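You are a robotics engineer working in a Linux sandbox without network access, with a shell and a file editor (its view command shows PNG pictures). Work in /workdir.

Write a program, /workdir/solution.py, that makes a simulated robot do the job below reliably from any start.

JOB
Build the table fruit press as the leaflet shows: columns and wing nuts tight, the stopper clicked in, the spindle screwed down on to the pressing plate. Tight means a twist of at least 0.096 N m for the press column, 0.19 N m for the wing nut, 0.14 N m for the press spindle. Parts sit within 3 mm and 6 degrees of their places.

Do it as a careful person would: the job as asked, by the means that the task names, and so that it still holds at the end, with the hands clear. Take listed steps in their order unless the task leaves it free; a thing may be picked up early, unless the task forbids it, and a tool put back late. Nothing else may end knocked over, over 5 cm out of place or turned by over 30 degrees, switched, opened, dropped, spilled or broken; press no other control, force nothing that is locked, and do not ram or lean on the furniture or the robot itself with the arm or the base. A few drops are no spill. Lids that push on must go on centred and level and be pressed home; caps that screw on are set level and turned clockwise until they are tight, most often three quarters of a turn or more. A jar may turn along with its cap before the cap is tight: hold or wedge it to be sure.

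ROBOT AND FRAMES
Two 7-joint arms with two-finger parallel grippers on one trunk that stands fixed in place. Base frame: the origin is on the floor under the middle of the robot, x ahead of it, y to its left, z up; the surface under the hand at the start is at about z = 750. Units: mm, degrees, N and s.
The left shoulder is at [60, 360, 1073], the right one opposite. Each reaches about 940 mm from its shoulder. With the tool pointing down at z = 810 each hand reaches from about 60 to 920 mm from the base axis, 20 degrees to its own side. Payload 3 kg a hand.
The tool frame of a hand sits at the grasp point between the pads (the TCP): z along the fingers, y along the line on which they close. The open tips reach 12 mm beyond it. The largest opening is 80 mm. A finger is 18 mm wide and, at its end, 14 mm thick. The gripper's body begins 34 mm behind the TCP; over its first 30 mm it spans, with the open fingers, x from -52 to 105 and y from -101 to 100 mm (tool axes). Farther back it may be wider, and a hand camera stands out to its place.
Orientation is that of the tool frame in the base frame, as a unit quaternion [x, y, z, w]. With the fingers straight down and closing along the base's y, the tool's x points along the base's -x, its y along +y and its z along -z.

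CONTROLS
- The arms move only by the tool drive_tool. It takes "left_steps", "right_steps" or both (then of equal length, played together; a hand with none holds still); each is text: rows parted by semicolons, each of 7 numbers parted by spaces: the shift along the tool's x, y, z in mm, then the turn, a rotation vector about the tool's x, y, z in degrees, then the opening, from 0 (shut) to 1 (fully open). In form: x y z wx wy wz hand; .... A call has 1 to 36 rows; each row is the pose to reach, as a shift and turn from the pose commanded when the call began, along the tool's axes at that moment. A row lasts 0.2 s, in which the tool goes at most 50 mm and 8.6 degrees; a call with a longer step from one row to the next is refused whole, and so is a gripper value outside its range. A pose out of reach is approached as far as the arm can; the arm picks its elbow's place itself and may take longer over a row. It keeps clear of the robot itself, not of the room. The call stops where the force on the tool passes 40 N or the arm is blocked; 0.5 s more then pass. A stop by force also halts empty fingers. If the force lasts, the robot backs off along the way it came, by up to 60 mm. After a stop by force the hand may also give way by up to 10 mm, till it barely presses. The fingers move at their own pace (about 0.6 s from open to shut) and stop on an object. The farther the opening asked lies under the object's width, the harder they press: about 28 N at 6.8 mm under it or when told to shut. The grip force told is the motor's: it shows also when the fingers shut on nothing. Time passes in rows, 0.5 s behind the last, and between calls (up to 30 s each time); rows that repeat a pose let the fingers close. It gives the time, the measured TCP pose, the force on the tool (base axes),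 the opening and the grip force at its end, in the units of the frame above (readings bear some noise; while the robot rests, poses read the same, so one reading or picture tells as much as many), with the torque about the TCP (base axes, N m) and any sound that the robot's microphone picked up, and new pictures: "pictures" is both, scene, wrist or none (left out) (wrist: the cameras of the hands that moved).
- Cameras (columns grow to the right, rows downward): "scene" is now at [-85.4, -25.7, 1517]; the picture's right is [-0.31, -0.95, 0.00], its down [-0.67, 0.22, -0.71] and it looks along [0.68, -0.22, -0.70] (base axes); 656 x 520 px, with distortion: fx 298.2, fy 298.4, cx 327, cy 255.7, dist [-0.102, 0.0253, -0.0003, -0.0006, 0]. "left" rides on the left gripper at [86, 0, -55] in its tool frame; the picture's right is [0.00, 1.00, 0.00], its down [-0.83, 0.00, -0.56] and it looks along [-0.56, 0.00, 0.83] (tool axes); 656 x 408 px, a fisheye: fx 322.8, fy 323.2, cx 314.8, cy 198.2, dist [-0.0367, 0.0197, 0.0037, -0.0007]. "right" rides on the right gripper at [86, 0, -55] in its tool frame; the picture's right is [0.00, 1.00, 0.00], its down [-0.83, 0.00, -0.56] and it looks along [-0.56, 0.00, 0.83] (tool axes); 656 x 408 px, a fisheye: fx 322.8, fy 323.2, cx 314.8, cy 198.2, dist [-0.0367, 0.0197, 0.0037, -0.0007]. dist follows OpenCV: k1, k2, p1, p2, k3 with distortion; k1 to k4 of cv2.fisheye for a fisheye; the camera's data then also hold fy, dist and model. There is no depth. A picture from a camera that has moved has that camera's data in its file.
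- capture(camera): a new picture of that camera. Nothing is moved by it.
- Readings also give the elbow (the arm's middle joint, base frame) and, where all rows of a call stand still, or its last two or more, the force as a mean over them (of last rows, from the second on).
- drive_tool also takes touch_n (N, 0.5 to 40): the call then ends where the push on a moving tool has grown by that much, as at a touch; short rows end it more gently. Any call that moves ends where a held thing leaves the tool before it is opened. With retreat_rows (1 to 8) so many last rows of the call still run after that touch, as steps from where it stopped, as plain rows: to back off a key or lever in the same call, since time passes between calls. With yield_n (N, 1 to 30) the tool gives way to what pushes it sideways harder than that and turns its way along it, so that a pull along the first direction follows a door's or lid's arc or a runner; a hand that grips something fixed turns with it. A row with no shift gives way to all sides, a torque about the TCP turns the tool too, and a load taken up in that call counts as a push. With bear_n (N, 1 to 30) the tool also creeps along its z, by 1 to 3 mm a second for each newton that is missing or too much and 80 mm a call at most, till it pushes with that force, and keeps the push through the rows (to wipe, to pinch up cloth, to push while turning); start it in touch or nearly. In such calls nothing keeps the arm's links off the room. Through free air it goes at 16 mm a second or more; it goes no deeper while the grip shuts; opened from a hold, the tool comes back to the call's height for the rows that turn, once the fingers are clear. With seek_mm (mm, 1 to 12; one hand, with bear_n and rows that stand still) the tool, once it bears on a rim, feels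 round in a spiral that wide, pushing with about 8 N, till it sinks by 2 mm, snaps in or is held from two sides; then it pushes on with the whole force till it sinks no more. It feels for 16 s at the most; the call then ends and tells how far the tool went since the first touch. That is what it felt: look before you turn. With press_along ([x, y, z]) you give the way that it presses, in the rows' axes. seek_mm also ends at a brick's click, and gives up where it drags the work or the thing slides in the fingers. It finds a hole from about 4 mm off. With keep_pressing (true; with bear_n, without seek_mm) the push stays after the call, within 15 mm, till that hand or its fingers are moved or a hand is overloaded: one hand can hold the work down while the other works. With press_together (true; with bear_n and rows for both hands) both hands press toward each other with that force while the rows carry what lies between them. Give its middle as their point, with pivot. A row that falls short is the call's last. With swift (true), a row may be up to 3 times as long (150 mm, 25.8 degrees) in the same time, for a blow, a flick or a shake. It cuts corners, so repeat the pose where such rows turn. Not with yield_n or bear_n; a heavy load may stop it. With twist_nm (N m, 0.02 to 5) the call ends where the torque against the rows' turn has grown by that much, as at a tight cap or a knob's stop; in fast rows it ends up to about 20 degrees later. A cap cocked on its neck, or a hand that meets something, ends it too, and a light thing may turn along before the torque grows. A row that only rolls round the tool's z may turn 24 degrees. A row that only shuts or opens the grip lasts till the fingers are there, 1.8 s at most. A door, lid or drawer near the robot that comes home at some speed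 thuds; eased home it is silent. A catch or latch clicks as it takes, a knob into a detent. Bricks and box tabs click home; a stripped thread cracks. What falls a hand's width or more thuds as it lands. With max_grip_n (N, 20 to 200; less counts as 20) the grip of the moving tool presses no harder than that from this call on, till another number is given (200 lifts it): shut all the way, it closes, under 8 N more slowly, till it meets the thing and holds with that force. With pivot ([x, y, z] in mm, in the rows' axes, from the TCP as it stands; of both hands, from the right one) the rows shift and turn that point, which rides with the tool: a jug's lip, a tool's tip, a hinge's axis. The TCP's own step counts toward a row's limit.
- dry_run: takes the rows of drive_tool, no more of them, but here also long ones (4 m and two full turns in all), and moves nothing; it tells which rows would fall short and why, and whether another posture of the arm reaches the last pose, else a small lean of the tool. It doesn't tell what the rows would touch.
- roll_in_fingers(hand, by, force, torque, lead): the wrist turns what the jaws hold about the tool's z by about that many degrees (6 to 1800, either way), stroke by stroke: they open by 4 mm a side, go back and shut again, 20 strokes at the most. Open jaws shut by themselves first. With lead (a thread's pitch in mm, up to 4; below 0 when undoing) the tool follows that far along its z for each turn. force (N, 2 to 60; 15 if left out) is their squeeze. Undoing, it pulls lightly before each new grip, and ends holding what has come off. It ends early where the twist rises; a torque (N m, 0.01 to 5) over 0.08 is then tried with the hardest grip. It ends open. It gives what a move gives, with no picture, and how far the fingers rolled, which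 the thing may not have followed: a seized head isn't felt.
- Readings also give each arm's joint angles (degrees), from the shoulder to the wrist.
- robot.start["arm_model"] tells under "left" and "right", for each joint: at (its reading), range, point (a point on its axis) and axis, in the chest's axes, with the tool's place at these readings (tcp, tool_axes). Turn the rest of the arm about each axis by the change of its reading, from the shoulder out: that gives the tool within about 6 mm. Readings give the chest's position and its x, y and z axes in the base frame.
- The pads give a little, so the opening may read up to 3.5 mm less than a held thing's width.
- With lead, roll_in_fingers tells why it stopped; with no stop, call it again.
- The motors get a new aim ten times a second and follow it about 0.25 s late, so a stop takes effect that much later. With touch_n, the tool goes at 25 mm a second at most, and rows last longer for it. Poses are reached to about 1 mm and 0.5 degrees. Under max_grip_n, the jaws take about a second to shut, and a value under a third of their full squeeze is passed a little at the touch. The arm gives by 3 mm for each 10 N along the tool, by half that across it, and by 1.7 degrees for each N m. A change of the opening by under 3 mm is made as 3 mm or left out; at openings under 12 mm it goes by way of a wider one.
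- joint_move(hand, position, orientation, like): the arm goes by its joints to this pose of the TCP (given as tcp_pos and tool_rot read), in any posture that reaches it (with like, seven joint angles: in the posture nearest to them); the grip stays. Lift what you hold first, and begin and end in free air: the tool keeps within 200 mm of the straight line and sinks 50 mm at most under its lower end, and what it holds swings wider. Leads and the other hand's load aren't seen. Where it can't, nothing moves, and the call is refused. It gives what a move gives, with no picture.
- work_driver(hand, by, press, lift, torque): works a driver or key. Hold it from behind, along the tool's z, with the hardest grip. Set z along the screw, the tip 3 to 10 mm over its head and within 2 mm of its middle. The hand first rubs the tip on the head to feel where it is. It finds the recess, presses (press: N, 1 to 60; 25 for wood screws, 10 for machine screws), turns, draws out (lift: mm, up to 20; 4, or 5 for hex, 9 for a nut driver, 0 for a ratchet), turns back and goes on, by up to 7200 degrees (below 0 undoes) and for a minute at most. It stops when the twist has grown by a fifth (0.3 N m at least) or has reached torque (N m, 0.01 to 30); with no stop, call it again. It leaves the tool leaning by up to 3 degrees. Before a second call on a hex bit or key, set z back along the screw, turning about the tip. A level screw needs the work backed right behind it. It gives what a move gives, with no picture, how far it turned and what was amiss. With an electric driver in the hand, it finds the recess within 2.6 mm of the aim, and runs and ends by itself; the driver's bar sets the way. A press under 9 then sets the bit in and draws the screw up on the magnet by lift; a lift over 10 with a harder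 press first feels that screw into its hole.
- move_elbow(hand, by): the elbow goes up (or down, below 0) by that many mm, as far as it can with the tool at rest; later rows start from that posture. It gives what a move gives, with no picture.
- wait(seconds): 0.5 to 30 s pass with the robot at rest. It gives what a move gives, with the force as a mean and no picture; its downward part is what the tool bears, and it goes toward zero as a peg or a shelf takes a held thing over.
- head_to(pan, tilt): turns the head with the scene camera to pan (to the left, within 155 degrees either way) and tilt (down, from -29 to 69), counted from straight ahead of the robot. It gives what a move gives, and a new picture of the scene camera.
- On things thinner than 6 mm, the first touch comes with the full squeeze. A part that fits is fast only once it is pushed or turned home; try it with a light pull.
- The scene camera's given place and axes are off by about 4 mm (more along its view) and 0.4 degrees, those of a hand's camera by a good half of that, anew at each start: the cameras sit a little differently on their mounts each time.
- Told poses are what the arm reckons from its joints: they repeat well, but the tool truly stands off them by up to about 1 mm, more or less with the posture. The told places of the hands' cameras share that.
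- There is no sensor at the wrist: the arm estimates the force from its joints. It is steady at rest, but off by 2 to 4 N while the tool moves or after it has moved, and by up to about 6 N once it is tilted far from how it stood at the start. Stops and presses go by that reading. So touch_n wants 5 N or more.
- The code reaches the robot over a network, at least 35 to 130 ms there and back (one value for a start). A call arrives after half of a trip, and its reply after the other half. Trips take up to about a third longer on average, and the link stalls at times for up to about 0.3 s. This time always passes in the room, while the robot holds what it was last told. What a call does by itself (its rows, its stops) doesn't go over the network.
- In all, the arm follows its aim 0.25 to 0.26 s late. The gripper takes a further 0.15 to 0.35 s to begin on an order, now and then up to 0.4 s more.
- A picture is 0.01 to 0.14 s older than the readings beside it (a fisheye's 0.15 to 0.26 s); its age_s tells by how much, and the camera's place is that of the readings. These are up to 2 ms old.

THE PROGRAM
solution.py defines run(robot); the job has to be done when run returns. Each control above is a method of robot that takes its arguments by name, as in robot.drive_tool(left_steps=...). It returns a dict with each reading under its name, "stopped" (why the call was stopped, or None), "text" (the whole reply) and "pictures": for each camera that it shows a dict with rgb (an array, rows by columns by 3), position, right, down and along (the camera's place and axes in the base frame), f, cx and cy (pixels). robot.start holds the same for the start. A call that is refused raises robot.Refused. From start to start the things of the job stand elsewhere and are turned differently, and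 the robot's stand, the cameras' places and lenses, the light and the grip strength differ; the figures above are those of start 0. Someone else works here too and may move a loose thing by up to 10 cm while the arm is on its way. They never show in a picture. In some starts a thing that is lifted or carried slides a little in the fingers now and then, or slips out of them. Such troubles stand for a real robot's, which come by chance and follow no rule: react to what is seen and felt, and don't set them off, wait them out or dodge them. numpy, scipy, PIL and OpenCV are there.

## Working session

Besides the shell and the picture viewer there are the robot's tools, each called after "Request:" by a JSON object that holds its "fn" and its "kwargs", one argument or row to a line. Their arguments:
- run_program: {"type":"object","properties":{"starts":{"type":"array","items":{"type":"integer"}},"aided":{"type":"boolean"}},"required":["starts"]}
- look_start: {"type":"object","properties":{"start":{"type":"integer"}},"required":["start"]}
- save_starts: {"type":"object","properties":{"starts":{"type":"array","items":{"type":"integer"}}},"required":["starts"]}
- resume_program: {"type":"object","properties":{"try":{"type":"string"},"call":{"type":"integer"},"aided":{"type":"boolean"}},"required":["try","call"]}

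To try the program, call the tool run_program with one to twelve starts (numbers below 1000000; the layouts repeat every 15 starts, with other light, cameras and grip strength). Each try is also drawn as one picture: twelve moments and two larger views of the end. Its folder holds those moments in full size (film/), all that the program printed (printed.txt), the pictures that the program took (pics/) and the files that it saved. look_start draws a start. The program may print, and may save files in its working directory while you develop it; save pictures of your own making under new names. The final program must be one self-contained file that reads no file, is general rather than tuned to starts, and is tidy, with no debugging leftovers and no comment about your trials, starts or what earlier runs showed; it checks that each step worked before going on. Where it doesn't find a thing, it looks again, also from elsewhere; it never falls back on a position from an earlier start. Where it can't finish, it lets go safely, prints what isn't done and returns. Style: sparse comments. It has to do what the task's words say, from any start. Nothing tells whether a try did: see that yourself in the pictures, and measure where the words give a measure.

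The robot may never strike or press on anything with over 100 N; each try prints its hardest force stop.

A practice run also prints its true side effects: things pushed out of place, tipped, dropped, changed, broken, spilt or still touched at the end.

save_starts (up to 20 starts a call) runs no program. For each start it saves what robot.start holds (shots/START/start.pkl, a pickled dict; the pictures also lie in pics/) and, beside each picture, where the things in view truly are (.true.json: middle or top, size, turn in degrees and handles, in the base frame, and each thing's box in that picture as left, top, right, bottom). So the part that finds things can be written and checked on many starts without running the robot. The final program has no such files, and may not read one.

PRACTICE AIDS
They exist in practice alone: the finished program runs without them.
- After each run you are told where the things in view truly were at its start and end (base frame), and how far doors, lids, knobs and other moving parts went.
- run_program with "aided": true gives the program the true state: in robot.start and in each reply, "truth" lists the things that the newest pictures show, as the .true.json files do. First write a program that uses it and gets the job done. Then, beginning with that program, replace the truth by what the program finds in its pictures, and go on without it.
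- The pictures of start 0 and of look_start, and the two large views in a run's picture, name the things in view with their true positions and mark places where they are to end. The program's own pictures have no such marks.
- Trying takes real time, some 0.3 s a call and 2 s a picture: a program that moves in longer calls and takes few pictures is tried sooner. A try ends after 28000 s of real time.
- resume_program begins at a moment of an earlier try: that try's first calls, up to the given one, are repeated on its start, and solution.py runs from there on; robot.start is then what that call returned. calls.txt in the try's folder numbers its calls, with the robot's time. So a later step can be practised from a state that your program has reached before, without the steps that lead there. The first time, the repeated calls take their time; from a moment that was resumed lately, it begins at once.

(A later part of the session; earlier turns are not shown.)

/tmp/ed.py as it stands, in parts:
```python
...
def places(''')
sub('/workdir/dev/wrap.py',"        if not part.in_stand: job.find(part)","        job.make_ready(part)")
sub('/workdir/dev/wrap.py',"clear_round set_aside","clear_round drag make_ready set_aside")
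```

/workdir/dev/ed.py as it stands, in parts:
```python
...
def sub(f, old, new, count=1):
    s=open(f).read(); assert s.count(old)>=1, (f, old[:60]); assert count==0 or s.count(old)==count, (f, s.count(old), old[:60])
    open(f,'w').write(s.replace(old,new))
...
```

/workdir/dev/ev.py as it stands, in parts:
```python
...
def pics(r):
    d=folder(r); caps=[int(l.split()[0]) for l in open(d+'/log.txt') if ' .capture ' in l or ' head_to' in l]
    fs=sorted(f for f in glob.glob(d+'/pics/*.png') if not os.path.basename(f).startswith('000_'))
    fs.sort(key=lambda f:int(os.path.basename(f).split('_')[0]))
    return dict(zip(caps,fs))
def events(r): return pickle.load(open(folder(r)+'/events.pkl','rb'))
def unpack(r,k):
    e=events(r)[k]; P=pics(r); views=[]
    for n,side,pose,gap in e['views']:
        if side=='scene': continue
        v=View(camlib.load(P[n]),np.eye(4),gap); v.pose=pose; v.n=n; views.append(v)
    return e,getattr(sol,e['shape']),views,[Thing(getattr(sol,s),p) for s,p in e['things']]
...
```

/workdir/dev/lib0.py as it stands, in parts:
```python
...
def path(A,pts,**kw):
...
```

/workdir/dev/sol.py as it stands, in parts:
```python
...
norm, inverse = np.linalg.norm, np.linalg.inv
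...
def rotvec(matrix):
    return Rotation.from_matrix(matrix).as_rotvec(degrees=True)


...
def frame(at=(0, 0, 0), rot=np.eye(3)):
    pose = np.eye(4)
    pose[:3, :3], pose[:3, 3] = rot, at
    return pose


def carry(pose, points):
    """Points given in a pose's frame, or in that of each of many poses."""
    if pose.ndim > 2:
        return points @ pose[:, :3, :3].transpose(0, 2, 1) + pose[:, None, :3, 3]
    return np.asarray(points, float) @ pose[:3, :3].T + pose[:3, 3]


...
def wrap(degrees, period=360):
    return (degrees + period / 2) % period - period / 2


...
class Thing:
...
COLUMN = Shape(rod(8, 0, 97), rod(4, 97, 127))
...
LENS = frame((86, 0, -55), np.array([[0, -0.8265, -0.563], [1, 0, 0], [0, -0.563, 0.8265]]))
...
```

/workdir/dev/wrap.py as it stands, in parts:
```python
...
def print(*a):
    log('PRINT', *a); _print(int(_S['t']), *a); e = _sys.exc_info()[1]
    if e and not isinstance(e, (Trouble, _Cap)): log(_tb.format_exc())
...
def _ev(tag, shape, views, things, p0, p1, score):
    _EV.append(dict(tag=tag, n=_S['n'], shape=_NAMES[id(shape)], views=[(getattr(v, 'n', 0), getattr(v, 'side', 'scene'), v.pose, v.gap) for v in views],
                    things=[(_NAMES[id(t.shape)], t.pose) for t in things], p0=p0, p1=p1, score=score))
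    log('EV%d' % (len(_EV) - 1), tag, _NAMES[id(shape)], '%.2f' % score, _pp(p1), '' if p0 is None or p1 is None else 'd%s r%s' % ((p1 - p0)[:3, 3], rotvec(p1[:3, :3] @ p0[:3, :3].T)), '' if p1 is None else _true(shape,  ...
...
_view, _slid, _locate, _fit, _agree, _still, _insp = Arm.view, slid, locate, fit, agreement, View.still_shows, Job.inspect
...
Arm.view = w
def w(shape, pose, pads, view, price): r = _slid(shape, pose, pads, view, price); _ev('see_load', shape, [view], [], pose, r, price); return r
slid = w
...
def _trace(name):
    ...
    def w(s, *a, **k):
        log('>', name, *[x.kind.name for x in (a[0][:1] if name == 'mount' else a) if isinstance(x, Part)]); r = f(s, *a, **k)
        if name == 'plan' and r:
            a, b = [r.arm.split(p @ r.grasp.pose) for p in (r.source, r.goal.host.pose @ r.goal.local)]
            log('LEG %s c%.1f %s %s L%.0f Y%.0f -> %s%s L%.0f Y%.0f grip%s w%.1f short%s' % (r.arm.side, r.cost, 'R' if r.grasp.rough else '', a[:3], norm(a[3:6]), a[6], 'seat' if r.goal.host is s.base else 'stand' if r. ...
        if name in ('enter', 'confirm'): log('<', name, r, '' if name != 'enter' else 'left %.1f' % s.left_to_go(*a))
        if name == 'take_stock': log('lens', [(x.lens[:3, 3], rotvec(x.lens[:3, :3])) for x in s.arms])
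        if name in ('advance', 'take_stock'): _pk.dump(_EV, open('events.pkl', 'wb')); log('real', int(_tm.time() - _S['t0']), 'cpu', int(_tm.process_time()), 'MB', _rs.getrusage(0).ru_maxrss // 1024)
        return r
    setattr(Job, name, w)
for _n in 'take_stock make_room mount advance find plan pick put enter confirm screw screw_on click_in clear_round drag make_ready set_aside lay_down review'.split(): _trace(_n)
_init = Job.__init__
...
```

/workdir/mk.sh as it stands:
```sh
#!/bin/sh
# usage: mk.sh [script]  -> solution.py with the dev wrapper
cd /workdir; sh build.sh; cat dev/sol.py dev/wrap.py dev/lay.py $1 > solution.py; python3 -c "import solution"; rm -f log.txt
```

```bash
cd /workdir; cat src/10_motion.py; cat dev/ed.py
```

```text
"""Builds the table fruit press in the order of its leaflet."""
import collections
import functools
import itertools

import cv2
import numpy as np
from scipy.ndimage import gaussian_filter1d
from scipy.spatial.transform import Rotation

X, Y, Z = np.eye(3)
DOWN = np.diag([-1.0, 1.0, -1.0])
norm, inverse = np.linalg.norm, np.linalg.inv


class Trouble(Exception):
    """A step went wrong and may be tried again after a new look."""


class Dropped(Trouble):
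    """The part left the fingers."""


# ---------------------------------------------------------------- geometry

def turn(axis, degrees):
    return Rotation.from_rotvec(np.multiply(axis, degrees), degrees=True).as_matrix()


def rotvec(matrix):
    return Rotation.from_matrix(matrix).as_rotvec(degrees=True)


def dot(a, b):
    return (a * b).sum(-1)


def unit(vectors):
    return vectors / np.maximum(norm(vectors, axis=-1, keepdims=True), 1e-9)


def best_of(scored):
    return max(scored, key=lambda one: one[0])


def frame(at=(0, 0, 0), rot=np.eye(3)):
    pose = np.eye(4)
    pose[:3, :3], pose[:3, 3] = rot, at
    return pose


def carry(pose, points):
    """Points given in a pose's frame, or in that of each of many poses."""
    if pose.ndim > 2:
        return points @ pose[:, :3, :3].transpose(0, 2, 1) + pose[:, None, :3, 3]
    return np.asarray(points, float) @ pose[:3, :3].T + pose[:3, 3]


def nudge(change):
    return frame(change[:3], turn(change[3:], 1))


def spun(pose, axis, degrees, about=(0, 0, 0)):
    """A pose turned about a line that is given in its own frame."""
    return pose @ frame(about, turn(axis, degrees)) @ frame(np.negative(about))


def moved(pose, shift):
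    return frame(pose[:3, 3] + shift, pose[:3, :3])


def at_height(pose, z):
    return moved(pose, (z - pose[2, 3]) * Z)


def heading(degrees):
    return turn(Z, degrees)[:, 0]


def bearing(vector):
    return np.degrees(np.arctan2(vector[1], vector[0]))


def wrap(degrees, period=360):
    return (degrees + period / 2) % period - period / 2


def between(a, b):
    """The shortest rotation from direction a to direction b, as a rotation vector."""
    axis = np.cross(a, b)
    return axis * np.degrees(np.arctan2(norm(axis), np.dot(a, b))) / max(norm(axis), 1e-12)


def tilt(pose):
    return norm(between(pose[:3, 2], Z))


def downward(pose):
    return -pose[2, :3]


def upright(at, yaw):
    return frame(at, turn(Z, yaw) @ DOWN)


# ---------------------------------------------------------------- arms

READY = np.array([0.0, 20, 0, 90, 0, 70, 0])
GIRTH = np.array([30, 30, 46, 52, 57, 36, 36, 57, 57])


def links(tool, wrist, forearm, left):
    """The middles of balls, with the radii GIRTH, that stand for the arm from the flange to the forearm."""
    y, z, at = np.moveaxis(tool[..., :3, 1:], -1, 0)
    return np.stack([at - 130 * z + 60 * y, at - 130 * z - 60 * y, at - 207 * z, wrist, wrist + 82 * left,
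                     *[wrist - back * forearm + aside * left for back, aside in ((85, 80), (155, 80), (215, 0), (300, 0))]], -2)


class Arm:
    """One arm. Rows count from the commanded pose, so that pose is tracked as `aim`.

    `load` is the part in the fingers, `hold` its pose in the tool's frame, `lens` the camera's mounting error.
    `shunned` are tool poses that went wrong, each with what it costs to go near it again.
    """

    def __init__(self, robot, side):
        self.robot, self.side = robot, side
        self.model = {key: np.array(value) for key, value in robot.start['arm_model'][side].items()}
        self.chest = frame(robot.start['chest position'], np.transpose(robot.start['chest axes']))
        self.shoulder, self.mirror = carry(self.chest, self.model['point'][0]), np.sign(self.model['axis'][0, 2])
        self.mid_roll = -self.mirror * self.model['range'][6].mean()
        self.home = upright((380, np.copysign(540, self.shoulder[1]), 1100), 0)
        self.load = self.hold = self.first_hold = self.grasp = None
        self.lens, self.clicked, self.shunned = np.eye(4), False, []
        self.read(robot.start)
        self.aim, self.opening = self.pose, self.gap

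    def read(self, reply):
        side = self.side
        self.pose = frame(reply[side + '_tcp_pos'], Rotation.from_quat(reply[side + '_tool_rot']).as_matrix())
        self.gap, self.time = reply[side + '_finger_gap'], reply['time']
        self.joints, self.twist = np.array(reply[side + '_joint angles']), reply[side + '_ft_torque'][2]
        self.stopped = reply['stopped'] or ''
        self.clicked |= any(sound in str(reply.get('heard')) for sound in ('snap', 'click'))

    def shun(self, pose, price=4):
        self.shunned.append((pose, price))

    def view(self):
        return View(self.robot.capture(camera=self.side)['pictures'][self.side], self.lens, self.gap)

    def chain(self, joints):
        """The tool's pose at these joint angles, and for each joint a point on its axis and that axis."""
        pose, points, axes = self.chest, [], []
        for change, point, axis in zip(joints - self.model['at'], self.model['point'], self.model['axis']):
            points.append(carry(pose, point))
            axes.append(pose[:3, :3] @ axis)
            pose = spun(pose, axis, change, point)
        return pose @ frame(self.model['tcp'], self.model['tool_axes'].T), np.array(points), np.array(axes)

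    def follow(self, joints, poses):
        """How the arm takes a way, with the least motion of its joints: their angles and the links at each pose."""
        tool, points, axes = self.chain(joints)
        for pose in poses:
            slopes = np.c_[np.radians(np.cross(axes, tool[:3, 3] - points)), axes]
            lack = np.r_[(pose - tool)[:3, 3], rotvec(pose[:3, :3] @ tool[:3, :3].T)]
            joints = joints + slopes @ np.linalg.solve(slopes.T @ slopes + 0.005 * np.eye(6), lack)
            tool, points, axes = self.chain(joints)
            yield joints, links(tool, points[4], self.mirror * axes[4], axes[5])

    def posture(self, poses):
        """With the elbow up: the wrist's distance, its outward bend, its roll from the middle, and the links."""
        x, y, z, at = np.moveaxis(poses[..., :3, :], -1, 0)
        hub = at - 207 * z - self.shoulder
        wrist = hub - 88 * unit(hub - dot(hub, z)[..., None] * z)
        far, out = norm(wrist, axis=-1), unit(wrist * [1, 1, 0])

        def sloping(angle):
            return out * np.cos(angle)[..., None] + Z * np.sin(angle)[..., None]

        slope = np.arctan2(wrist[..., 2], dot(wrist, out))
        slope -= np.arccos(np.clip((far ** 2 + 393 ** 2 - 327 ** 2) / (786 * far), -1, 1))
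        bend = np.degrees(np.arcsin(np.clip(dot(z, sloping(slope + np.radians(78))), -1, 1)))
        forearm = sloping(np.maximum(slope - np.radians(12), np.arctan2(z[..., 2], dot(z, out)) + np.radians(15)))
        roll = wrap(np.degrees(np.arctan2(-dot(forearm, y), -dot(forearm, x))) - self.mid_roll)
        left = unit(np.cross(forearm, z))
        wrist = self.shoulder + hub - 88 * np.cross(z, left)
        return far, bend, roll, links(poses, wrist, sloping(slope - np.radians(12)), left)

    def in_reach(self, pose):
        return moved(pose, 1.1 * max(0, self.posture(pose)[0] - 713) * unit((self.shoulder - pose[:3, 3]) * [1, 1, 0]))

    def split(self, pose):
        """Place, lean and yaw of a pose, the yaw wound as the wrist has to wind it."""
        lean = between(-Z, pose[:3, 2])
        yaw = bearing(-(turn(lean, 1).T @ pose[:3, 0]))
        wound = bearing(pose[:3, 3] - self.shoulder) + self.mid_roll + self.posture(pose)[2]
        return np.r_[pose[:3, 3], lean, wound + wrap(yaw - wound)]

    def steps(self, start, goals, step, degrees):
        poses, old = [], self.split(start)
        for goal in goals:
            new = self.split(goal)
            change = new - old
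            count = max(1, int(np.ceil(max(norm(change[:3]) / step, norm(change[3:]) / degrees) - 1e-6)))
            states = [old + change * k / count for k in range(1, count + 1)]
            poses += [frame(state[:3], turn(state[3:6], 1) @ turn(Z, state[6]) @ DOWN) for state in states]
            old = new
        return poses

    def rows(self, poses, openings):
        lines, spin = [], np.zeros(3)
        for pose, opening in zip(poses, openings):
            step = inverse(self.aim) @ pose
            short = rotvec(step[:3, :3])
            spin = min(short, short * (1 - 360 / max(norm(short), 1e-9)), key=lambda v: norm(v - spin))
            lines.append(' '.join('%.3f' % v for v in (*step[:3, 3], *spin, np.clip(opening / 80, 0, 1))))
        return {self.side + '_steps': ';'.join(lines)}

    def can_pass(self, goals):
        poses = self.steps(self.aim, goals, 150, 25)
        poses = poses if len(poses) <= 36 else self.steps(self.aim, goals, 300, 50)
        try:
            return 'fall short' not in self.robot.dry_run(**self.rows(poses, [self.opening] * len(poses)))['text']
        except self.robot.Refused:
            return True

    def check_load(self):
        if self.load and self.opening == 0 and ('left the tool' in self.stopped or self.gap < 0.4 * self.grasp.width):
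            raise Dropped('it left the fingers')

    def drive(self, poses, openings, slack=4, **options):
        """Plays rows; tells whether the last one was reached."""
        if len(poses) > 36:
            return all(self.drive(poses[rows], openings[rows], slack, **options) for rows in (np.s_[:30], np.s_[30:]))
        self.read(self.robot.drive_tool(**self.rows(poses, openings), **options))
        self.opening = openings[-1]
        miss = inverse(poses[-1]) @ self.pose
        reached = not self.stopped and max(norm(miss[:3, 3]), norm(rotvec(miss[:3, :3]))) < slack
        if 'on the row' in self.stopped and 'touch_n' in options:
            start, way = self.aim[:3, 3], unit(poses[-1][:3, 3] - self.aim[:3, 3])
            self.aim = moved(self.aim, way * dot(self.pose[:3, 3] - start, way))
        else:
            self.aim = poses[-1] if reached else self.pose
        self.check_load()
        return reached

    def move(self, goal, step=20, rest=0, **options):
        poses = self.steps(self.aim, [goal], step, 7) + [goal] * rest
        return self.drive(poses, [self.opening] * len(poses), **options)

    def shift(self, by, **options):
        return self.move(moved(self.aim, by), **options)

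    def feel(self, by, newtons=6, step=4.5):
        """A guarded straight move; tells whether it touched."""
        return not self.shift(by, step=step, touch_n=newtons)

    def align(self, goal, point=(0, 0, 0)):
        """Goes to a pose, and on by what a point that rides with the tool then lacks."""
        self.move(goal, step=15)
        miss = carry(goal, point) - carry(self.pose, point)
        if norm(miss[:2]) > 0.8:
            self.shift(miss * [1, 1, 0])

    def fingers(self, opening):
        self.drive([self.aim] * 2, [opening] * 2, np.inf)

    def shut(self, gently_to):
        """Shuts the fingers; down to an opening in short steps, so that a light part is not flicked round."""
        openings = [*np.arange(self.opening - 3.2, max(gently_to, 12), -3.2).repeat(3), 0, 0]
        self.drive([self.aim] * len(openings), openings, np.inf)

    def bear(self, newtons, stroke=None, **options):
        """Presses down, standing still or along a level stroke."""
        along, poses = [float(v) for v in self.aim[:3, :3].T @ -Z], [self.aim] * 4
        if stroke is not None:
            poses += self.steps(self.aim, [moved(self.aim, stroke)], 5, 7)
        rows = self.rows(poses, [self.opening] * len(poses))
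        self.read(self.robot.drive_tool(**rows, bear_n=newtons, press_along=along, **options))
        self.aim = self.pose if self.stopped else at_height(self.aim, self.pose[2, 3] - 0.3 * newtons)
        self.check_load()

    def rolled(self, start, degrees, sink, rate):
        """Rows that turn about the tool's own axis, clockwise from above when it points down."""
        count = int(np.ceil(abs(degrees) / rate))
        return [start @ frame(Z * sink * k / count, turn(Z, degrees * k / count)) for k in range(1, count + 1)]

    def elbow_is_up(self):
        return abs(self.chain(self.joints)[2][3, 2]) < 0.5 + norm(self.pose[:2, 2])

    def unwind(self):
        """Goes by the joints into a plain posture high over the table: the way out of a wound-up arm."""
        self.move(self.in_reach(at_height(self.aim, max(self.aim[2, 3], 1080))), step=40)
        self.read(self.robot.joint_move(hand=self.side, position=self.chain(READY)[0][:3, 3].tolist(),
                                        orientation=[0, 1, 0, 0], like=READY.tolist()))
        self.aim = self.pose
        self.check_load()
import re
def sub(f, old, new, count=1):
    s=open(f).read(); assert s.count(old)>=1, (f, old[:60]); assert count==0 or s.count(old)==count, (f, s.count(old), old[:60])
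    open(f,'w').write(s.replace(old,new))
def between(f, a, b, new):
    s=open(f).read(); i=s.index(a); j=s.index(b,i+1) if b else len(s)
    open(f,'w').write(s[:i]+new+s[j:])
M,S,V,W,P,J=['/workdir/src/%s.py'%n for n in ('10_motion','20_shapes','30_vision','35_world','40_plan','50_job')]
```

```bash
cd /workdir; cat src/30_vision.py
```

```text
# ---------------------------------------------------------------- pictures

BINS = 8
LENS_SPREAD = (4, 4, 4, 0.5, 0.5, 0.5)


def pierced(points, eye, planes):
    """Which lines of sight from the points to the eye pass through one of the solids."""
    if not len(planes) or not len(points):
        return np.zeros(len(points), bool)
    flat = planes.reshape(-1, 4).astype(np.float32)
    near = (points.astype(np.float32) @ flat[:, :3].T + flat[:, 3] + 0.5).reshape(len(points), *planes.shape[:2])
    far = (flat[:, :3] @ eye.astype(np.float32) + flat[:, 3] + 0.5).reshape(planes.shape[:2])
    crossing = near / (near - far + 1e-9)
    enter = np.where(near > 0, np.where(far < 0, crossing, 2), 0).max(2)
    leave = np.where(far > 0, crossing, 1).min(2)
    return (enter < leave).any(1)


class View:
    """A picture from a hand's camera, with the edges in it."""

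    def __init__(self, picture, correction=np.eye(4), gap=None):
        self.rgb = np.ascontiguousarray(picture['rgb'])
        self.focal = float(picture['f']), float(picture.get('fy', picture['f']))
        self.centre = float(picture['cx']), float(picture['cy'])
        self.dist = [float(k) for k in picture['dist']]
        self.fisheye = picture.get('model') == 'fisheye'
        axes = Rotation.from_matrix(np.array([picture[k] for k in ('right', 'down', 'along')]).T).as_matrix()
        self.told = frame(picture['position'], axes)
        self.pose = self.told @ correction
        self.gap, self.hand = gap, []
        if gap is not None:
            tool = self.told @ inverse(LENS)
            self.hand = [Thing(PALM, tool)] + [Thing(FINGER, tool @ finger) for finger in fingers(gap - 1)]
        self.hidden = self.strange = self.gaps = self.chance = None

    @property
    def eye(self):
        return self.pose[:3, 3]

    def pixels(self, local):
        x, y, z = local[..., 0], local[..., 1], local[..., 2]
        k, r = self.dist, np.sqrt(x * x + y * y) + 1e-6
        if self.fisheye:
            angle = np.minimum(np.arctan2(r, z), 1.5)
            s = angle * angle
            bent = angle * (1 + s * (k[0] + s * (k[1] + s * (k[2] + s * k[3]))))
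        else:
            slope = np.minimum(r / np.maximum(z, 1e-6), 2)
            s = slope * slope
            bent = slope * (1 + s * (k[0] + s * (k[1] + s * k[4])))
        return np.stack([side * (bent / r) * f + c for side, f, c in zip((x, y), self.focal, self.centre)], -1)

    def project(self, points):
        return self.pixels((points - self.eye) @ self.pose[:3, :3])

    def inside(self, uv, border=5):
        u, v, (rows, columns) = uv[..., 0], uv[..., 1], self.rgb.shape[:2]
        return ((u > border) & (u < columns - 1 - border) & (v > border) & (v < rows - 1 - border)
                & ((u - self.centre[0]) ** 2 + (v - self.centre[1]) ** 2 < (345 - border) ** 2))

    def cell(self, uv):
        return (np.clip(uv[..., 1] + 0.5, 0, self.rgb.shape[0] - 1).astype(int),
                np.clip(uv[..., 0] + 0.5, 0, self.rgb.shape[1] - 1).astype(int))

    def shows(self, point):
        uv = self.project(point)
        return self.inside(uv, 12) and not self.hidden[self.cell(uv)]

    def blockers(self, things, at, radius):
        """The planes of the solids that may stand between the camera and a ball."""
        found = [np.zeros((0, 18, 4))]
        for thing in things + self.hand:
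            planes = thing.shape.planes @ inverse(thing.pose)
            ends = planes @ np.array([[*at, 1], [*self.eye, 1]]).T
            steps = np.linspace(0, 1, 25)
            distance = (ends[..., :1] * (1 - steps) + ends[..., 1:] * steps).max(1)
            found.append(planes[(distance < radius * (1 - steps) + norm(at - self.eye) / 48).any(1)])
        return np.concatenate(found)

    def outline(self, shape, pose, blockers=None, most=None):
        """The visible edge points of a shape: places, directions and lengths."""
        edges = shape.edges
        eye = carry(inverse(pose), self.eye)
        sight = eye - edges[:, :3]
        one, two = (sight * edges[:, 6:9]).sum(1) > 0, (sight * edges[:, 9:12]).sum(1) > 0
        edges = edges[(one != two) | (one & (edges[:, 12] > 0))]
        stride = -(-len(edges) // most) if most and len(edges) else 1
        edges = edges[::stride]
        points = carry(pose, edges[:, :3])
        keep = self.inside(self.project(points))
        if blockers is not None:
            keep[keep] = ~pierced(points[keep], self.eye, np.r_[shape.planes @ inverse(pose), blockers])
        return points[keep], edges[keep, 3:6] @ pose[:3, :3].T, edges[keep, 13] * stride

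    def across(self, points, directions):
        """Pixels of edge points, the unit normals there, and pixels to the millimetre along the edge."""
        uv = self.project(points)
        along = (self.project(points + 0.1 * directions) - uv) * 10
        scale = norm(along, axis=-1) + 1e-9
        return uv, along[..., ::-1] * [-1, 1] / scale[..., None], scale

    def trace(self, uv, normals, reach):
        """How far along each normal the picture has its edge, and how clear that edge is."""
        steps = np.arange(-reach - 2, reach + 2.1, 0.5)
        profile = 0
        for side in (-1, 0, 1):
            grid = uv[:, None] + normals[:, None] * steps[:, None] + side * (normals[:, ::-1] * [-1, 1])[:, None]
            profile = profile + cv2.remap(self.rgb, grid.astype(np.float32), None, cv2.INTER_LINEAR) / 3
        slope = norm(gaussian_filter1d(profile, 1.4, axis=1, order=1), axis=2)
        contrast = slope / (profile.mean((1, 2))[:, None] + 40)
        peak = (slope[:, 1:-1] >= slope[:, :-2]) & (slope[:, 1:-1] > slope[:, 2:]) & (abs(steps[1:-1]) <= reach)
        worth = peak * np.sqrt(contrast[:, 1:-1]) * np.exp(-(steps[1:-1] / reach) ** 2)
        rows, best = np.arange(len(uv)), worth.argmax(1) + 1
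        a, b, c = slope[rows, best - 1], slope[rows, best], slope[rows, best + 1]
        offset = steps[best] + 0.5 * np.clip((a - c) / (2 * (a - 2 * b + c) - 1e-9), -1, 1)
        return offset, np.clip(contrast[rows, best] / 0.03 - 0.35, 0, 1) * (worth.max(1) > 0)

    def gradients(self):
        soft = cv2.GaussianBlur(self.rgb.astype(np.float32), (0, 0), 0.8)
        level = cv2.blur(soft.mean(2), (5, 5))[..., None] + 40
        return [cv2.Sobel(soft, cv2.CV_32F, *order, scale=0.125) / level for order in ((1, 0), (0, 1))]

    def steepness(self):
        """For each direction, how clear an edge of it each pixel is, from 0 to 1."""
        gx, gy = self.gradients()
        levels = np.array([norm(gx * x + gy * y, axis=2) for x, y, _ in (heading(180 * k / BINS).tolist() for k in range(BINS))])
        levels = np.clip((levels - 0.6 * np.roll(levels, BINS // 2, 0)) / 0.032 - 0.2, 0, 1)
        return np.array([cv2.GaussianBlur(cv2.dilate(level, np.ones((2, 2), np.uint8)), (0, 0), 0.6) for level in levels])

    def edges(self):
        """Edge pixels, with a bit for each direction."""
        gx, gy = self.gradients()
        xx, yy, xy = dot(gx, gx), dot(gy, gy), dot(gx, gy)
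        angle = 0.5 * np.arctan2(2 * xy, xx - yy)
        size = np.sqrt((xx + yy + np.hypot(xx - yy, 2 * xy)) / 2)
        low = max(0.022, 3.2 * np.percentile(size, 35))
        thin = cv2.Canny((1000 * size * np.cos(angle)).astype(np.int16), (1000 * size * np.sin(angle)).astype(np.int16),
                         1000 * low, 1700 * low, L2gradient=True) > 0
        bits = np.zeros(thin.shape, np.uint8)
        bits[thin] = sum((abs(wrap(np.degrees(angle[thin]) - 180 * k / BINS, 180)) < 19) << k for k in range(BINS))
        return bits

    @staticmethod
    def bin(normals):
        return np.round(np.arctan2(normals[..., 1], normals[..., 0]) * BINS / np.pi).astype(int) % BINS

    def cover(self, things, grow):
        """The pixels that the things take up."""
        mask = np.zeros(self.rgb.shape[:2], np.uint8)
        for thing in things:
            for piece in thing.shape.pieces:
                points = carry(thing.pose, piece)
                uv = self.project(points[(points - self.eye) @ self.pose[:3, 2] > -5])
                if len(uv):
                    cv2.fillConvexPoly(mask, cv2.convexHull(np.round(uv).astype(np.int32)), 1)
        return cv2.dilate(mask, np.ones((2 * grow + 1,) * 2, np.uint8)) > 0

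    def explain(self, things):
        """Keeps the edges that the known things do not account for."""
        known = np.zeros((BINS, *self.rgb.shape[:2]), np.uint8)
        for thing in things:
            points, directions, _ = self.outline(thing.shape, thing.pose)
            bins = self.bin(self.across(points, directions)[1])
            for step in np.linspace(-1.5, 1.5, 5):
                known[(bins, *self.cell(self.project(points + step * directions)))] = 1
        known = known | np.roll(known, 1, 0) | np.roll(known, -1, 0)
        self.hidden = self.cover(self.hand, 6) | self.cover([thing for thing in things if thing.shape in (LABEL, LEAFLET)], 3)
        strange = [(self.edges & 1 << k > 0) & ~self.hidden & (cv2.dilate(mask, np.ones((5, 5), np.uint8)) == 0)
                   for k, mask in enumerate(known)]
        self.gaps = np.array([cv2.convertScaleAbs(cv2.distanceTransform((~edges).view(np.uint8), cv2.DIST_L2, 3), alpha=8)
                              for edges in strange])
        self.strange, self.chance = np.any(strange, 0), {}

    def support(self, uv, normals, blur):
        """How much nearer pixels are to an unexplained edge of their direction than chance has it."""
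        blur = 1.4 ** max(0, round(np.log(blur) / np.log(1.4)))
        near = np.round(100 * np.exp(-0.5 * (np.arange(256) / 8 / blur) ** 2)).astype(np.int8)
        if blur not in self.chance:
            mean = np.mean([cv2.LUT(gaps, near) for gaps in self.gaps], 0, np.float32)
            self.chance[blur] = cv2.GaussianBlur(mean, (0, 0), 3 + blur).astype(np.int8)
        cells = self.cell(uv)
        return (near[self.gaps[(self.bin(normals), *cells)]] - self.chance[blur][cells]) / 100

    def still_shows(self, thing, others):
        """Whether most of a thing's visible edges have an edge in the picture close by, best an unexplained one."""
        self.explain(others)
        blockers = self.blockers(others, thing.middle, thing.shape.radius)
        points, directions, lengths = self.outline(thing.shape, thing.pose, blockers, 300)
        uv, normals, scale = self.across(points, directions)
        gaps = self.gaps[(self.bin(normals), *self.cell(uv))] / 8 * norm(points - self.eye, axis=1) / self.focal[0]
        clear = np.minimum(4 * self.trace(uv, normals, 3)[1], 1) if len(uv) else 0
        return ((gaps < 2) + clear - 1.05) @ (lengths * scale * ~self.hidden[self.cell(uv)]) > -10


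def fit(shape, pose, views, things, spread, pivot=None, reaches=(6, 4, 3, 2, 2), lens_spread=None, most=300):
    """Moves a shape till its edges lie on those in the pictures.

    `spread` is how far it may be off, in mm and degrees about the axes of `pivot`. With `lens_spread`
    the views' common mounting error is found along with it.
    """
    pivot = frame(carry(pose, shape.middle)) if pivot is None else pivot
    prior = 1 / np.maximum(np.r_[spread, np.zeros(6) if lens_spread is None else lens_spread], 1e-4) ** 2
    blockers = [view.blockers(things, carry(pose, shape.middle), shape.radius + 5) for view in views]
    change = np.zeros(12)
    if lens_spread is not None:
        lens = inverse(views[0].told) @ views[0].pose
        change[6:] = [*lens[:3, 3], *rotvec(lens[:3, :3])]
    found = pose
    for reach in reaches:
        slopes, offsets, weights = [np.zeros((0, 12))], [[]], [[]]
        outlines = [(view, 1, view.outline(shape, found, planes, most)) for view, planes in zip(views, blockers)]
        if lens_spread is not None:
            outlines += [(view, 0, view.outline(PAD, view.told @ inverse(LENS) @ finger))
                         for view in views for finger in fingers(view.gap)]
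        for view, free, (points, directions, lengths) in outlines:
            if not len(points):
                continue
            uv, normals, scale = view.across(points, directions)
            offset, clear = view.trace(uv, normals, reach)
            pull = np.stack([((view.project(points + 0.1 * axis) - uv) * normals).sum(1) * 10 for axis in np.eye(3)], 1)
            parts = []
            for sign, about in ((free, pivot @ frame(change[:3])), (-1, view.pose)):
                parts += [sign * pull @ about[:3, :3],
                          sign * np.radians(np.cross(points - about[:3, 3], pull)) @ about[:3, :3]]
            slopes.append(np.hstack(parts))
            offsets.append(offset)
            weights.append(clear * np.minimum(lengths * scale / 5, 1) * (1 if free else 10))
        slopes, offsets, weights = map(np.concatenate, (slopes, offsets, weights))
        step = np.zeros(12)
        for _ in range(5):
            trust = weights / (1 + ((offsets - slopes @ step) / (0.3 * reach)) ** 2) ** 2
            step = np.linalg.solve(slopes.T * trust @ slopes + np.diag(prior), slopes.T * trust @ offsets - prior * change)
        change += step
        found = pivot @ nudge(change[:6]) @ inverse(pivot) @ pose
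        if lens_spread is not None:
            for view in views:
                view.pose = view.told @ nudge(change[6:])
    return found


def agreement(shape, pose, views, things):
    """The share of a shape's visible edges that the pictures confirm."""
    good = shown = 0
    for view in views:
        blockers = view.blockers(things, carry(pose, shape.middle), shape.radius)
        points, directions, lengths = view.outline(shape, pose, blockers, 300)
        if len(points):
            uv, normals, scale = view.across(points, directions)
            good += view.support(uv, normals, 1) @ (lengths * scale)
            shown += lengths @ scale
    return good / (shown + 40)


def displaced(points, changes, about):
    """Points after each of many small changes: shifts, or shifts and turns about a point."""
    points, changes = np.float32(points.T)[:, None], np.float32(changes.T)[..., None]
    swing = np.cross(np.radians(changes[3:]), points - np.float32(about)[:, None, None], axis=0) if len(changes) > 3 else 0
    return np.moveaxis(points + changes[:3] + swing, 0, -1)


def sweep(shape, pose, changes, views, blur, most=None):
    """How well the pictures bear out a shape after each of the small changes."""
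    good, shown = np.zeros(len(changes)), 40
    for view in views:
        points, directions, lengths = view.outline(shape, pose, np.zeros((0, 18, 4)), most or int(50 + shape.radius))
        if len(points):
            _, normals, scale = view.across(points, directions)
            into = inverse(view.pose)
            local = (changes.reshape(-1, 3) @ view.pose[:3, :3]).reshape(changes.shape)
            uv = view.pixels(displaced(carry(into, points), local, carry(into @ pose, shape.middle)))
            support = view.support(uv, normals, blur * view.focal[0] / norm(points - view.eye, axis=1).mean())
            good += (support * view.inside(uv)) @ (lengths * scale)
            shown += lengths @ scale
    return good / shown


def grid(xs, ys):
    return np.stack(np.meshgrid(xs, ys, [0.0], indexing='ij'), -1).reshape(-1, 3)


def slide(shape, poses, shifts, views, blur):
    """The best of the poses, at the best of the shifts."""
    scores = np.array([sweep(shape, pose, shifts, views, blur, 250) for pose in poses])
    pose, shift = np.unravel_index(scores.argmax(), scores.shape)
    return moved(poses[pose], shifts[shift])


def slid(shape, pose, pads, view, things, sinks, price):
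    """Where a held part is now. It counts as sunk, shifted or swung only if that explains the view better by a price."""
    steepness, side = view.steepness(), unit(np.cross(pads[:3, 1], Z))
    down = np.cross(pads[:3, 1], side)
    blockers, found = view.blockers(things, carry(pose, shape.middle), shape.radius + 15), []
    for angle in (0, *np.arange(3, 31, 1.5), *-np.arange(3, 31, 1.5)):
        swung = spun(pads, Y, angle) @ inverse(pads) @ pose
        points, directions, lengths = view.outline(shape, swung, blockers, 400)
        uv, normals, scale = view.across(points, directions)
        telling = np.hypot(*[dot(view.project(points + way) - uv, normals) for way in (side, down)])
        weights = lengths * scale * np.minimum(telling / 1.2, 1) ** 2
        steps = grid(np.arange(-1.5, 1.6, 0.5) if angle else np.arange(-6, 6.1, 0.5), sinks)
        uv = view.project(points + (steps @ np.array([side, down, Z]))[:, None])
        scores = ((steepness[(view.bin(normals), *view.cell(uv))] - 0.3) * view.inside(uv)) @ weights / (weights.sum() + 30)
        aside, sunk = (steps * (abs(steps) > 2)).T[:2]
        scores -= price * (sunk > 0) + (price + 0.06) * (aside != 0) + (price + 0.1) * (angle != 0)
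        best = scores.argmax()
        found.append((scores[best], moved(swung, 0.75 * aside[best] * side + sunk[best] * down)))
    return best_of(found)[1]


def red_disc(view, height):
    """Where a picture shows a red disc like the press's tray near that height, and how clearly."""
    xs, ys = np.arange(350, 1050, 5), np.arange(-650, 650, 5)
    points = grid(xs, ys) + height * Z
    uv = view.project(points)
    red, green, blue = view.rgb[view.cell(uv)].T
    shown = view.inside(uv) & ((points - view.eye) @ view.pose[:3, 2] > 0)
    mask = ((red > 1.7 * green + 5) & (red > 1.5 * blue) & shown).reshape(len(xs), len(ys)).astype(np.float32)
    radius = 5 * norm(np.mgrid[-26:27, -26:27], axis=0)
    disc, ring = radius < 85, (radius > 100) & (radius < 130)
    score = cv2.filter2D(mask, -1, disc / disc.sum() - 0.5 * ring / ring.sum())
    return points[score.argmax()], score.max()


def find_fingers(views):
    """Sets the views right, roughly, by where they show the black pads end."""
    side, tip = np.linspace(-5, 8, 6), np.linspace(3, 8, 4)
    dark = np.r_[np.outer(side, Z) + [8.7, 8.5, 0], np.outer(tip, Y) + [8.7, 0, 7.6], np.outer(tip, Y) + [-7.4, 0, -6.3]]
    light = dark + np.repeat([[0, 1.6, 0], [0, 0, 2.4], [-2.6, 0, 0]], [6, 4, 4], 0)
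    shifts, score = np.mgrid[-9:9.1:0.75, -9:9.1:0.75, -9:9.1:0.75].reshape(3, -1).T, 0
    for view in views:
        grey = np.log(view.rgb.mean(2) + 10)
        for points, sign in ((light, 1), (dark, -1)):
            points = points + view.gap / 2 * Y
            local = carry(inverse(LENS), np.r_[points, points * [1, -1, 1]])
            score = score + sign * grey[view.cell(view.pixels(local - shifts[:, None]))].sum(1)
    for view in views:
        view.pose = view.told @ frame(shifts[np.argmax(score)])
```

```bash
cd /workdir; cat dev/t56.py; cat dev/mkres.py; cat dev/lay.py | head -30; ls; ls runs 2>/dev/null | tail -15
```

```text
"""see_load events: margins of the hypothesis families, one view and two"""
import sys
sys.path.insert(0,'/workdir/dev')
from ev import *
import ev
def fam(shape,pose,pads,views,things,far=20):
    view=views[-1]
    steep=np.min([v.steepness() for v in views],0); side=unit(np.cross(pads[:3,1],Z)); down=np.cross(pads[:3,1],side)
    blockers=view.blockers(things,carry(pose,shape.middle),shape.radius+15); res={}
    def put(k,s,w):
        if s>res.get(k,(-9,))[0]: res[k]=(s,w)
    for angle in np.arange(-30,31,1.5):
        steps=grid(np.arange(-6,6.1,.5),np.arange(-1.5,far+.1,.5)) if angle==0 else grid(np.arange(-1.5,1.6,.5),np.arange(-1.5,13.1,.5))
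        swung=spun(pads,Y,angle)@inverse(pads)@pose
        points,directions,lengths=view.outline(shape,swung,blockers,400)
        uv,normals,scale=view.across(points,directions)
        telling=np.hypot(*[dot(view.project(points+way)-uv,normals) for way in (side,down)])
        weights=lengths*scale*np.minimum(telling/1.2,1)**2
        uv=view.project(points+(steps@np.array([side,down,Z]))[:,None])
        sc=((steep[(view.bin(normals),*view.cell(uv))]-0.3)*view.inside(uv))@weights/(weights.sum()+30)
        a,b=abs(steps[:,0])>1.6,steps[:,1]>2
        for k,m in ((('swing',a|~a),) if abs(angle)>2 else (('null',~a&~b),('sink',~a&b),('side',a&~b))):
            if m.any():
                i=np.where(m,sc,-9).argmax(); put(k,sc[i],(angle,steps[i,0]*np.sign(side@pads[:3,0]),steps[i,1]))
    return res
if __name__=='__main__':
  out=[]
  for d in sorted(glob.glob('/workdir/runs/'+sys.argv[1])):
    run=os.path.basename(d)
    if not os.path.exists(d+'/events.pkl'): continue
    E=events(run); P=pics(run); ev.events=lambda r:E; ev.pics=lambda r:P
    prev=None; n=0; pick=None
    for k,e in enumerate(E):
        if e['tag']=='fit:pick': prev=None; n=0; pick=k; things=[Thing(getattr(sol,s),p) for s,p in e['things']]
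        if e['tag']!='see_load' or pick is None: continue
        n+=1
        if n>3: continue
        try: e,shape,views,_=ev.unpack(run,k)
        except Exception as x: continue
        v=views[0]; L=[x for x in E[k::-1] if x['tag']=='see_load'][0]
        tool=v.told@inverse(LENS); pads=tool@frame(3*Z)
        r1=fam(shape,e['p0'],pads,[v],things,38 if v.gap<10 and shape is COLUMN else 20)
        r2=fam(shape,e['p0'],pads,[prev,v],things,38 if v.gap<10 and shape is COLUMN else 20) if prev is not None and (norm(prev.eye-v.eye)>10) else None
        out.append((run,k,pick,e['shape'],r1,r2)); prev=v
    ev.events=events; ev.pics=pics
  pickle.dump(out,open('/tmp/t56_%s.pkl'%sys.argv[1][:3],'wb'))
"""mkres.py RUN EV > script: the job's state at that event, for resume_program"""
from ev import *
run,k=sys.argv[1],int(sys.argv[2]); e,shape,views,things=unpack(run,k); st=pickle.load(open('/workdir/shots/%d/start.pkl'%(int(run.split('start')[1])%15),'rb'))
lens={}
for i,x in enumerate(events(run)[:k+1]):
    for n,side,pose,gap in x['views'][:1]:
        if side!='scene' and x['tag'] in('close_in','find','inspect'): lens[side]=(i,)
for side,(i,) in list(lens.items()):
    v=unpack(run,i)[2][0]; lens[side]=(inverse(v.told)@v.pose).tolist()
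print('_T=',[(n,p.tolist()) for n,p in e['things']]); print('_P=',(e['shape'],e['p1'].tolist())); print('_L=',lens)
print('_M=',json.loads(json.dumps(st['arm_model'],default=lambda a:a.tolist())))
print('''
def restore(robot):
    robot.start=dict(robot.start,arm_model=_M); j=Job(robot); kinds={v.shape:v for v in KINDS.values()}
    T=[(globals()[n],np.array(p)) for n,p in _T+[_P]]
    j.fixed=[Thing(s,p) for s,p in T if s not in kinds]; j.base,j.board,j.leaflet=j.fixed[:3]
    j.parts=[Part(kinds[s],p) for s,p in T if s in kinds]
    for p in j.parts: p.seat=j.seat_under(p); p.done=bool(p.seat); p.in_stand=False
    for a in j.arms: a.lens=np.array(_L.get(a.side,np.eye(4)))
    return j,j.parts[-1]
''')
_LAY={0:(763,124,792,-420),1:(816,263,699,-492),2:(790,272,643,-485),3:(792,123,747,-505),4:(802,166,720,-584),5:(827,233,911,-512),6:(782,284,798,-396),7:(737,219,723,-430),8:(727,159,715,-435),9:(690,173,650,-592),10:(756,310,777,-326),11:(825,237,723,-419),12:(752,245,793,-280),13:(838,385,658,-410),14:(829,198,809,-532)}
def layout(job):
    h,p=[job.of_kind(n)[0] for n in ('hoop','plate')]
    return min(_LAY,key=lambda k:sum(norm(np.subtract(a,t.middle[:2])) for a,t in ((_LAY[k][:2],h),(_LAY[k][2:],p)) if t.pose is not None))
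build.sh
dev
m_left.png
m_right.png
m_scene.png
mk.sh
pics
runs
shots
solution.py
src
src_ctx6
src_ctx7a
src_ctx8a
src_ctx9a
src_run015
src_run016
src_run018
src_run019
src_run026
src_run030
start0
v.png
v2.png
v3.png
029_start335
029_start380
029_start410
030_start400
030_start401
030_start402
030_start403
030_start404
030_start405
030_start406
030_start407
030_start408
030_start409
030_start411
030_start425
```

```bash
cd /workdir; python3 - <<'E'
import sys; sys.path.insert(0,'dev')
from ed import *
f='dev/wrap.py'
sub(f,"def w(shape, pose, pads, view, price): r = _slid(shape, pose, pads, view, price); _ev('see_load', shape, [view], [], pose, r, price); return r",
"def w(shape, pose, pads, view, things, sinks, price): r = _slid(shape, pose, pads, view, things, sinks, price); _ev('see_load', shape, [view], things, pose, r, price); return r")
sub(f,"(a[0][:1] if name == 'mount' else a)","a")
sub(f,"clear_round drag","clear_round open_ring drag")
E
sh mk.sh
cat > dev/t60.py <<'E'
"""new slid on the logged first see_load events"""
import sys
sys.path.insert(0,'/workdir/dev')
from ev import *
import ev
for d in sorted(glob.glob('/workdir/runs/'+sys.argv[1])):
    run=os.path.basename(d)
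    if not os.path.exists(d+'/events.pkl'): continue
    E=events(run); P=pics(run); ev.events=lambda r:E; ev.pics=lambda r:P
    n=0; pick=None; tot=0
    for k,e in enumerate(E):
        if e['tag']=='fit:pick': n=0; pick=k; things=[Thing(getattr(sol,s),p) for s,p in e['things']]
        if e['tag']!='see_load' or pick is None: continue
        n+=1
        if n>2: continue
        try: e,shape,views,_=ev.unpack(run,k)
        except Exception as x: continue
        v=views[0]; tool=v.told@inverse(LENS); pads=tool@frame(3*Z)
        sinks=np.arange(7,38,.5) if shape is COLUMN and v.gap<12 else np.arange(-1.5,13.1,.5)
        r=slid(shape,e['p0'],pads,v,things,sinks,e['score']); tot+=1
        f=lambda p:(carry(p@inverse(e['p0']),pads[:3,3])-pads[:3,3],norm(rotvec(p[:3,:3]@e['p0'][:3,:3].T)))
        a,b=f(e['p1']),f(r)
        if norm(a[0])+a[1]+norm(b[0])+b[1]>0.5: print(run,k,e['shape'],'g%.0f'%v.gap,'old',a[0].round(1),round(a[1]),'new',b[0].round(1),round(b[1]),flush=True)
    print(run,tot)
    ev.events=events; ev.pics=pics
E
cd dev; (time python3 t60.py '030_start40[0-5]' > /tmp/a.txt) 2>&1 | grep real & python3 t60.py '030_start4[12]*' > /tmp/b.txt; python3 t60.py '030_start40[6-9]' >> /tmp/b.txt; wait; cat /tmp/a.txt /tmp/b.txt
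```

```text
real	0m25.730s
030_start400 33
030_start401 34
030_start402 30
030_start403 82 SLAT g8 old [ 0.  -0.  -0.1] 12 new [-1.7  2.5 -0. ] 0
030_start403 84 SLAT g8 old [ 0.  -0.1 -2.8] 26 new [-0.  0. -0.] 24
030_start403 21
030_start404 135 SPINDLE g20 old [ -0.   0. -10.] 0 new [ 1.9  3.2 -0. ] 0
030_start404 137 SPINDLE g20 old [  0.   -0.  -12.5] 0 new [1.9 3.3 0. ] 0
030_start404 38
030_start405 24 COLUMN g7 old [0. 0. 0.] 0 new [  0.  -0. -22.] 0
030_start405 26 COLUMN g7 old [0. 0. 0.] 0 new [  0.   -0.  -22.5] 0
030_start405 6
030_start411 33
030_start425 94 HOOP g14 old [0. 0. 0.] 0 new [0. 0. 0.] 5
030_start425 34
030_start406 32
030_start407 124 SPINDLE g20 old [0. 0. 0.] 0 new [0.8 2.9 0. ] 0
030_start407 32
030_start408 31 SLAT g8 old [0. 0. 0.] 0 new [ 0.   0.  -4.5] 0
030_start408 40 SLAT g8 old [-0. -0. -6.] 0 new [-0. -0. -6.] 0
030_start408 42 SLAT g8 old [ 0. -0.  0.] 0 new [-0. -0. -6.] 0
030_start408 79 SLAT g8 old [ 0.  0. -0.] 0 new [-1.6  2.1  0. ] 0
030_start408 83 SLAT g9 old [-0.  -0.   0.1] 7 new [-0.  0. -0.] 0
030_start408 39
030_start409 34
```

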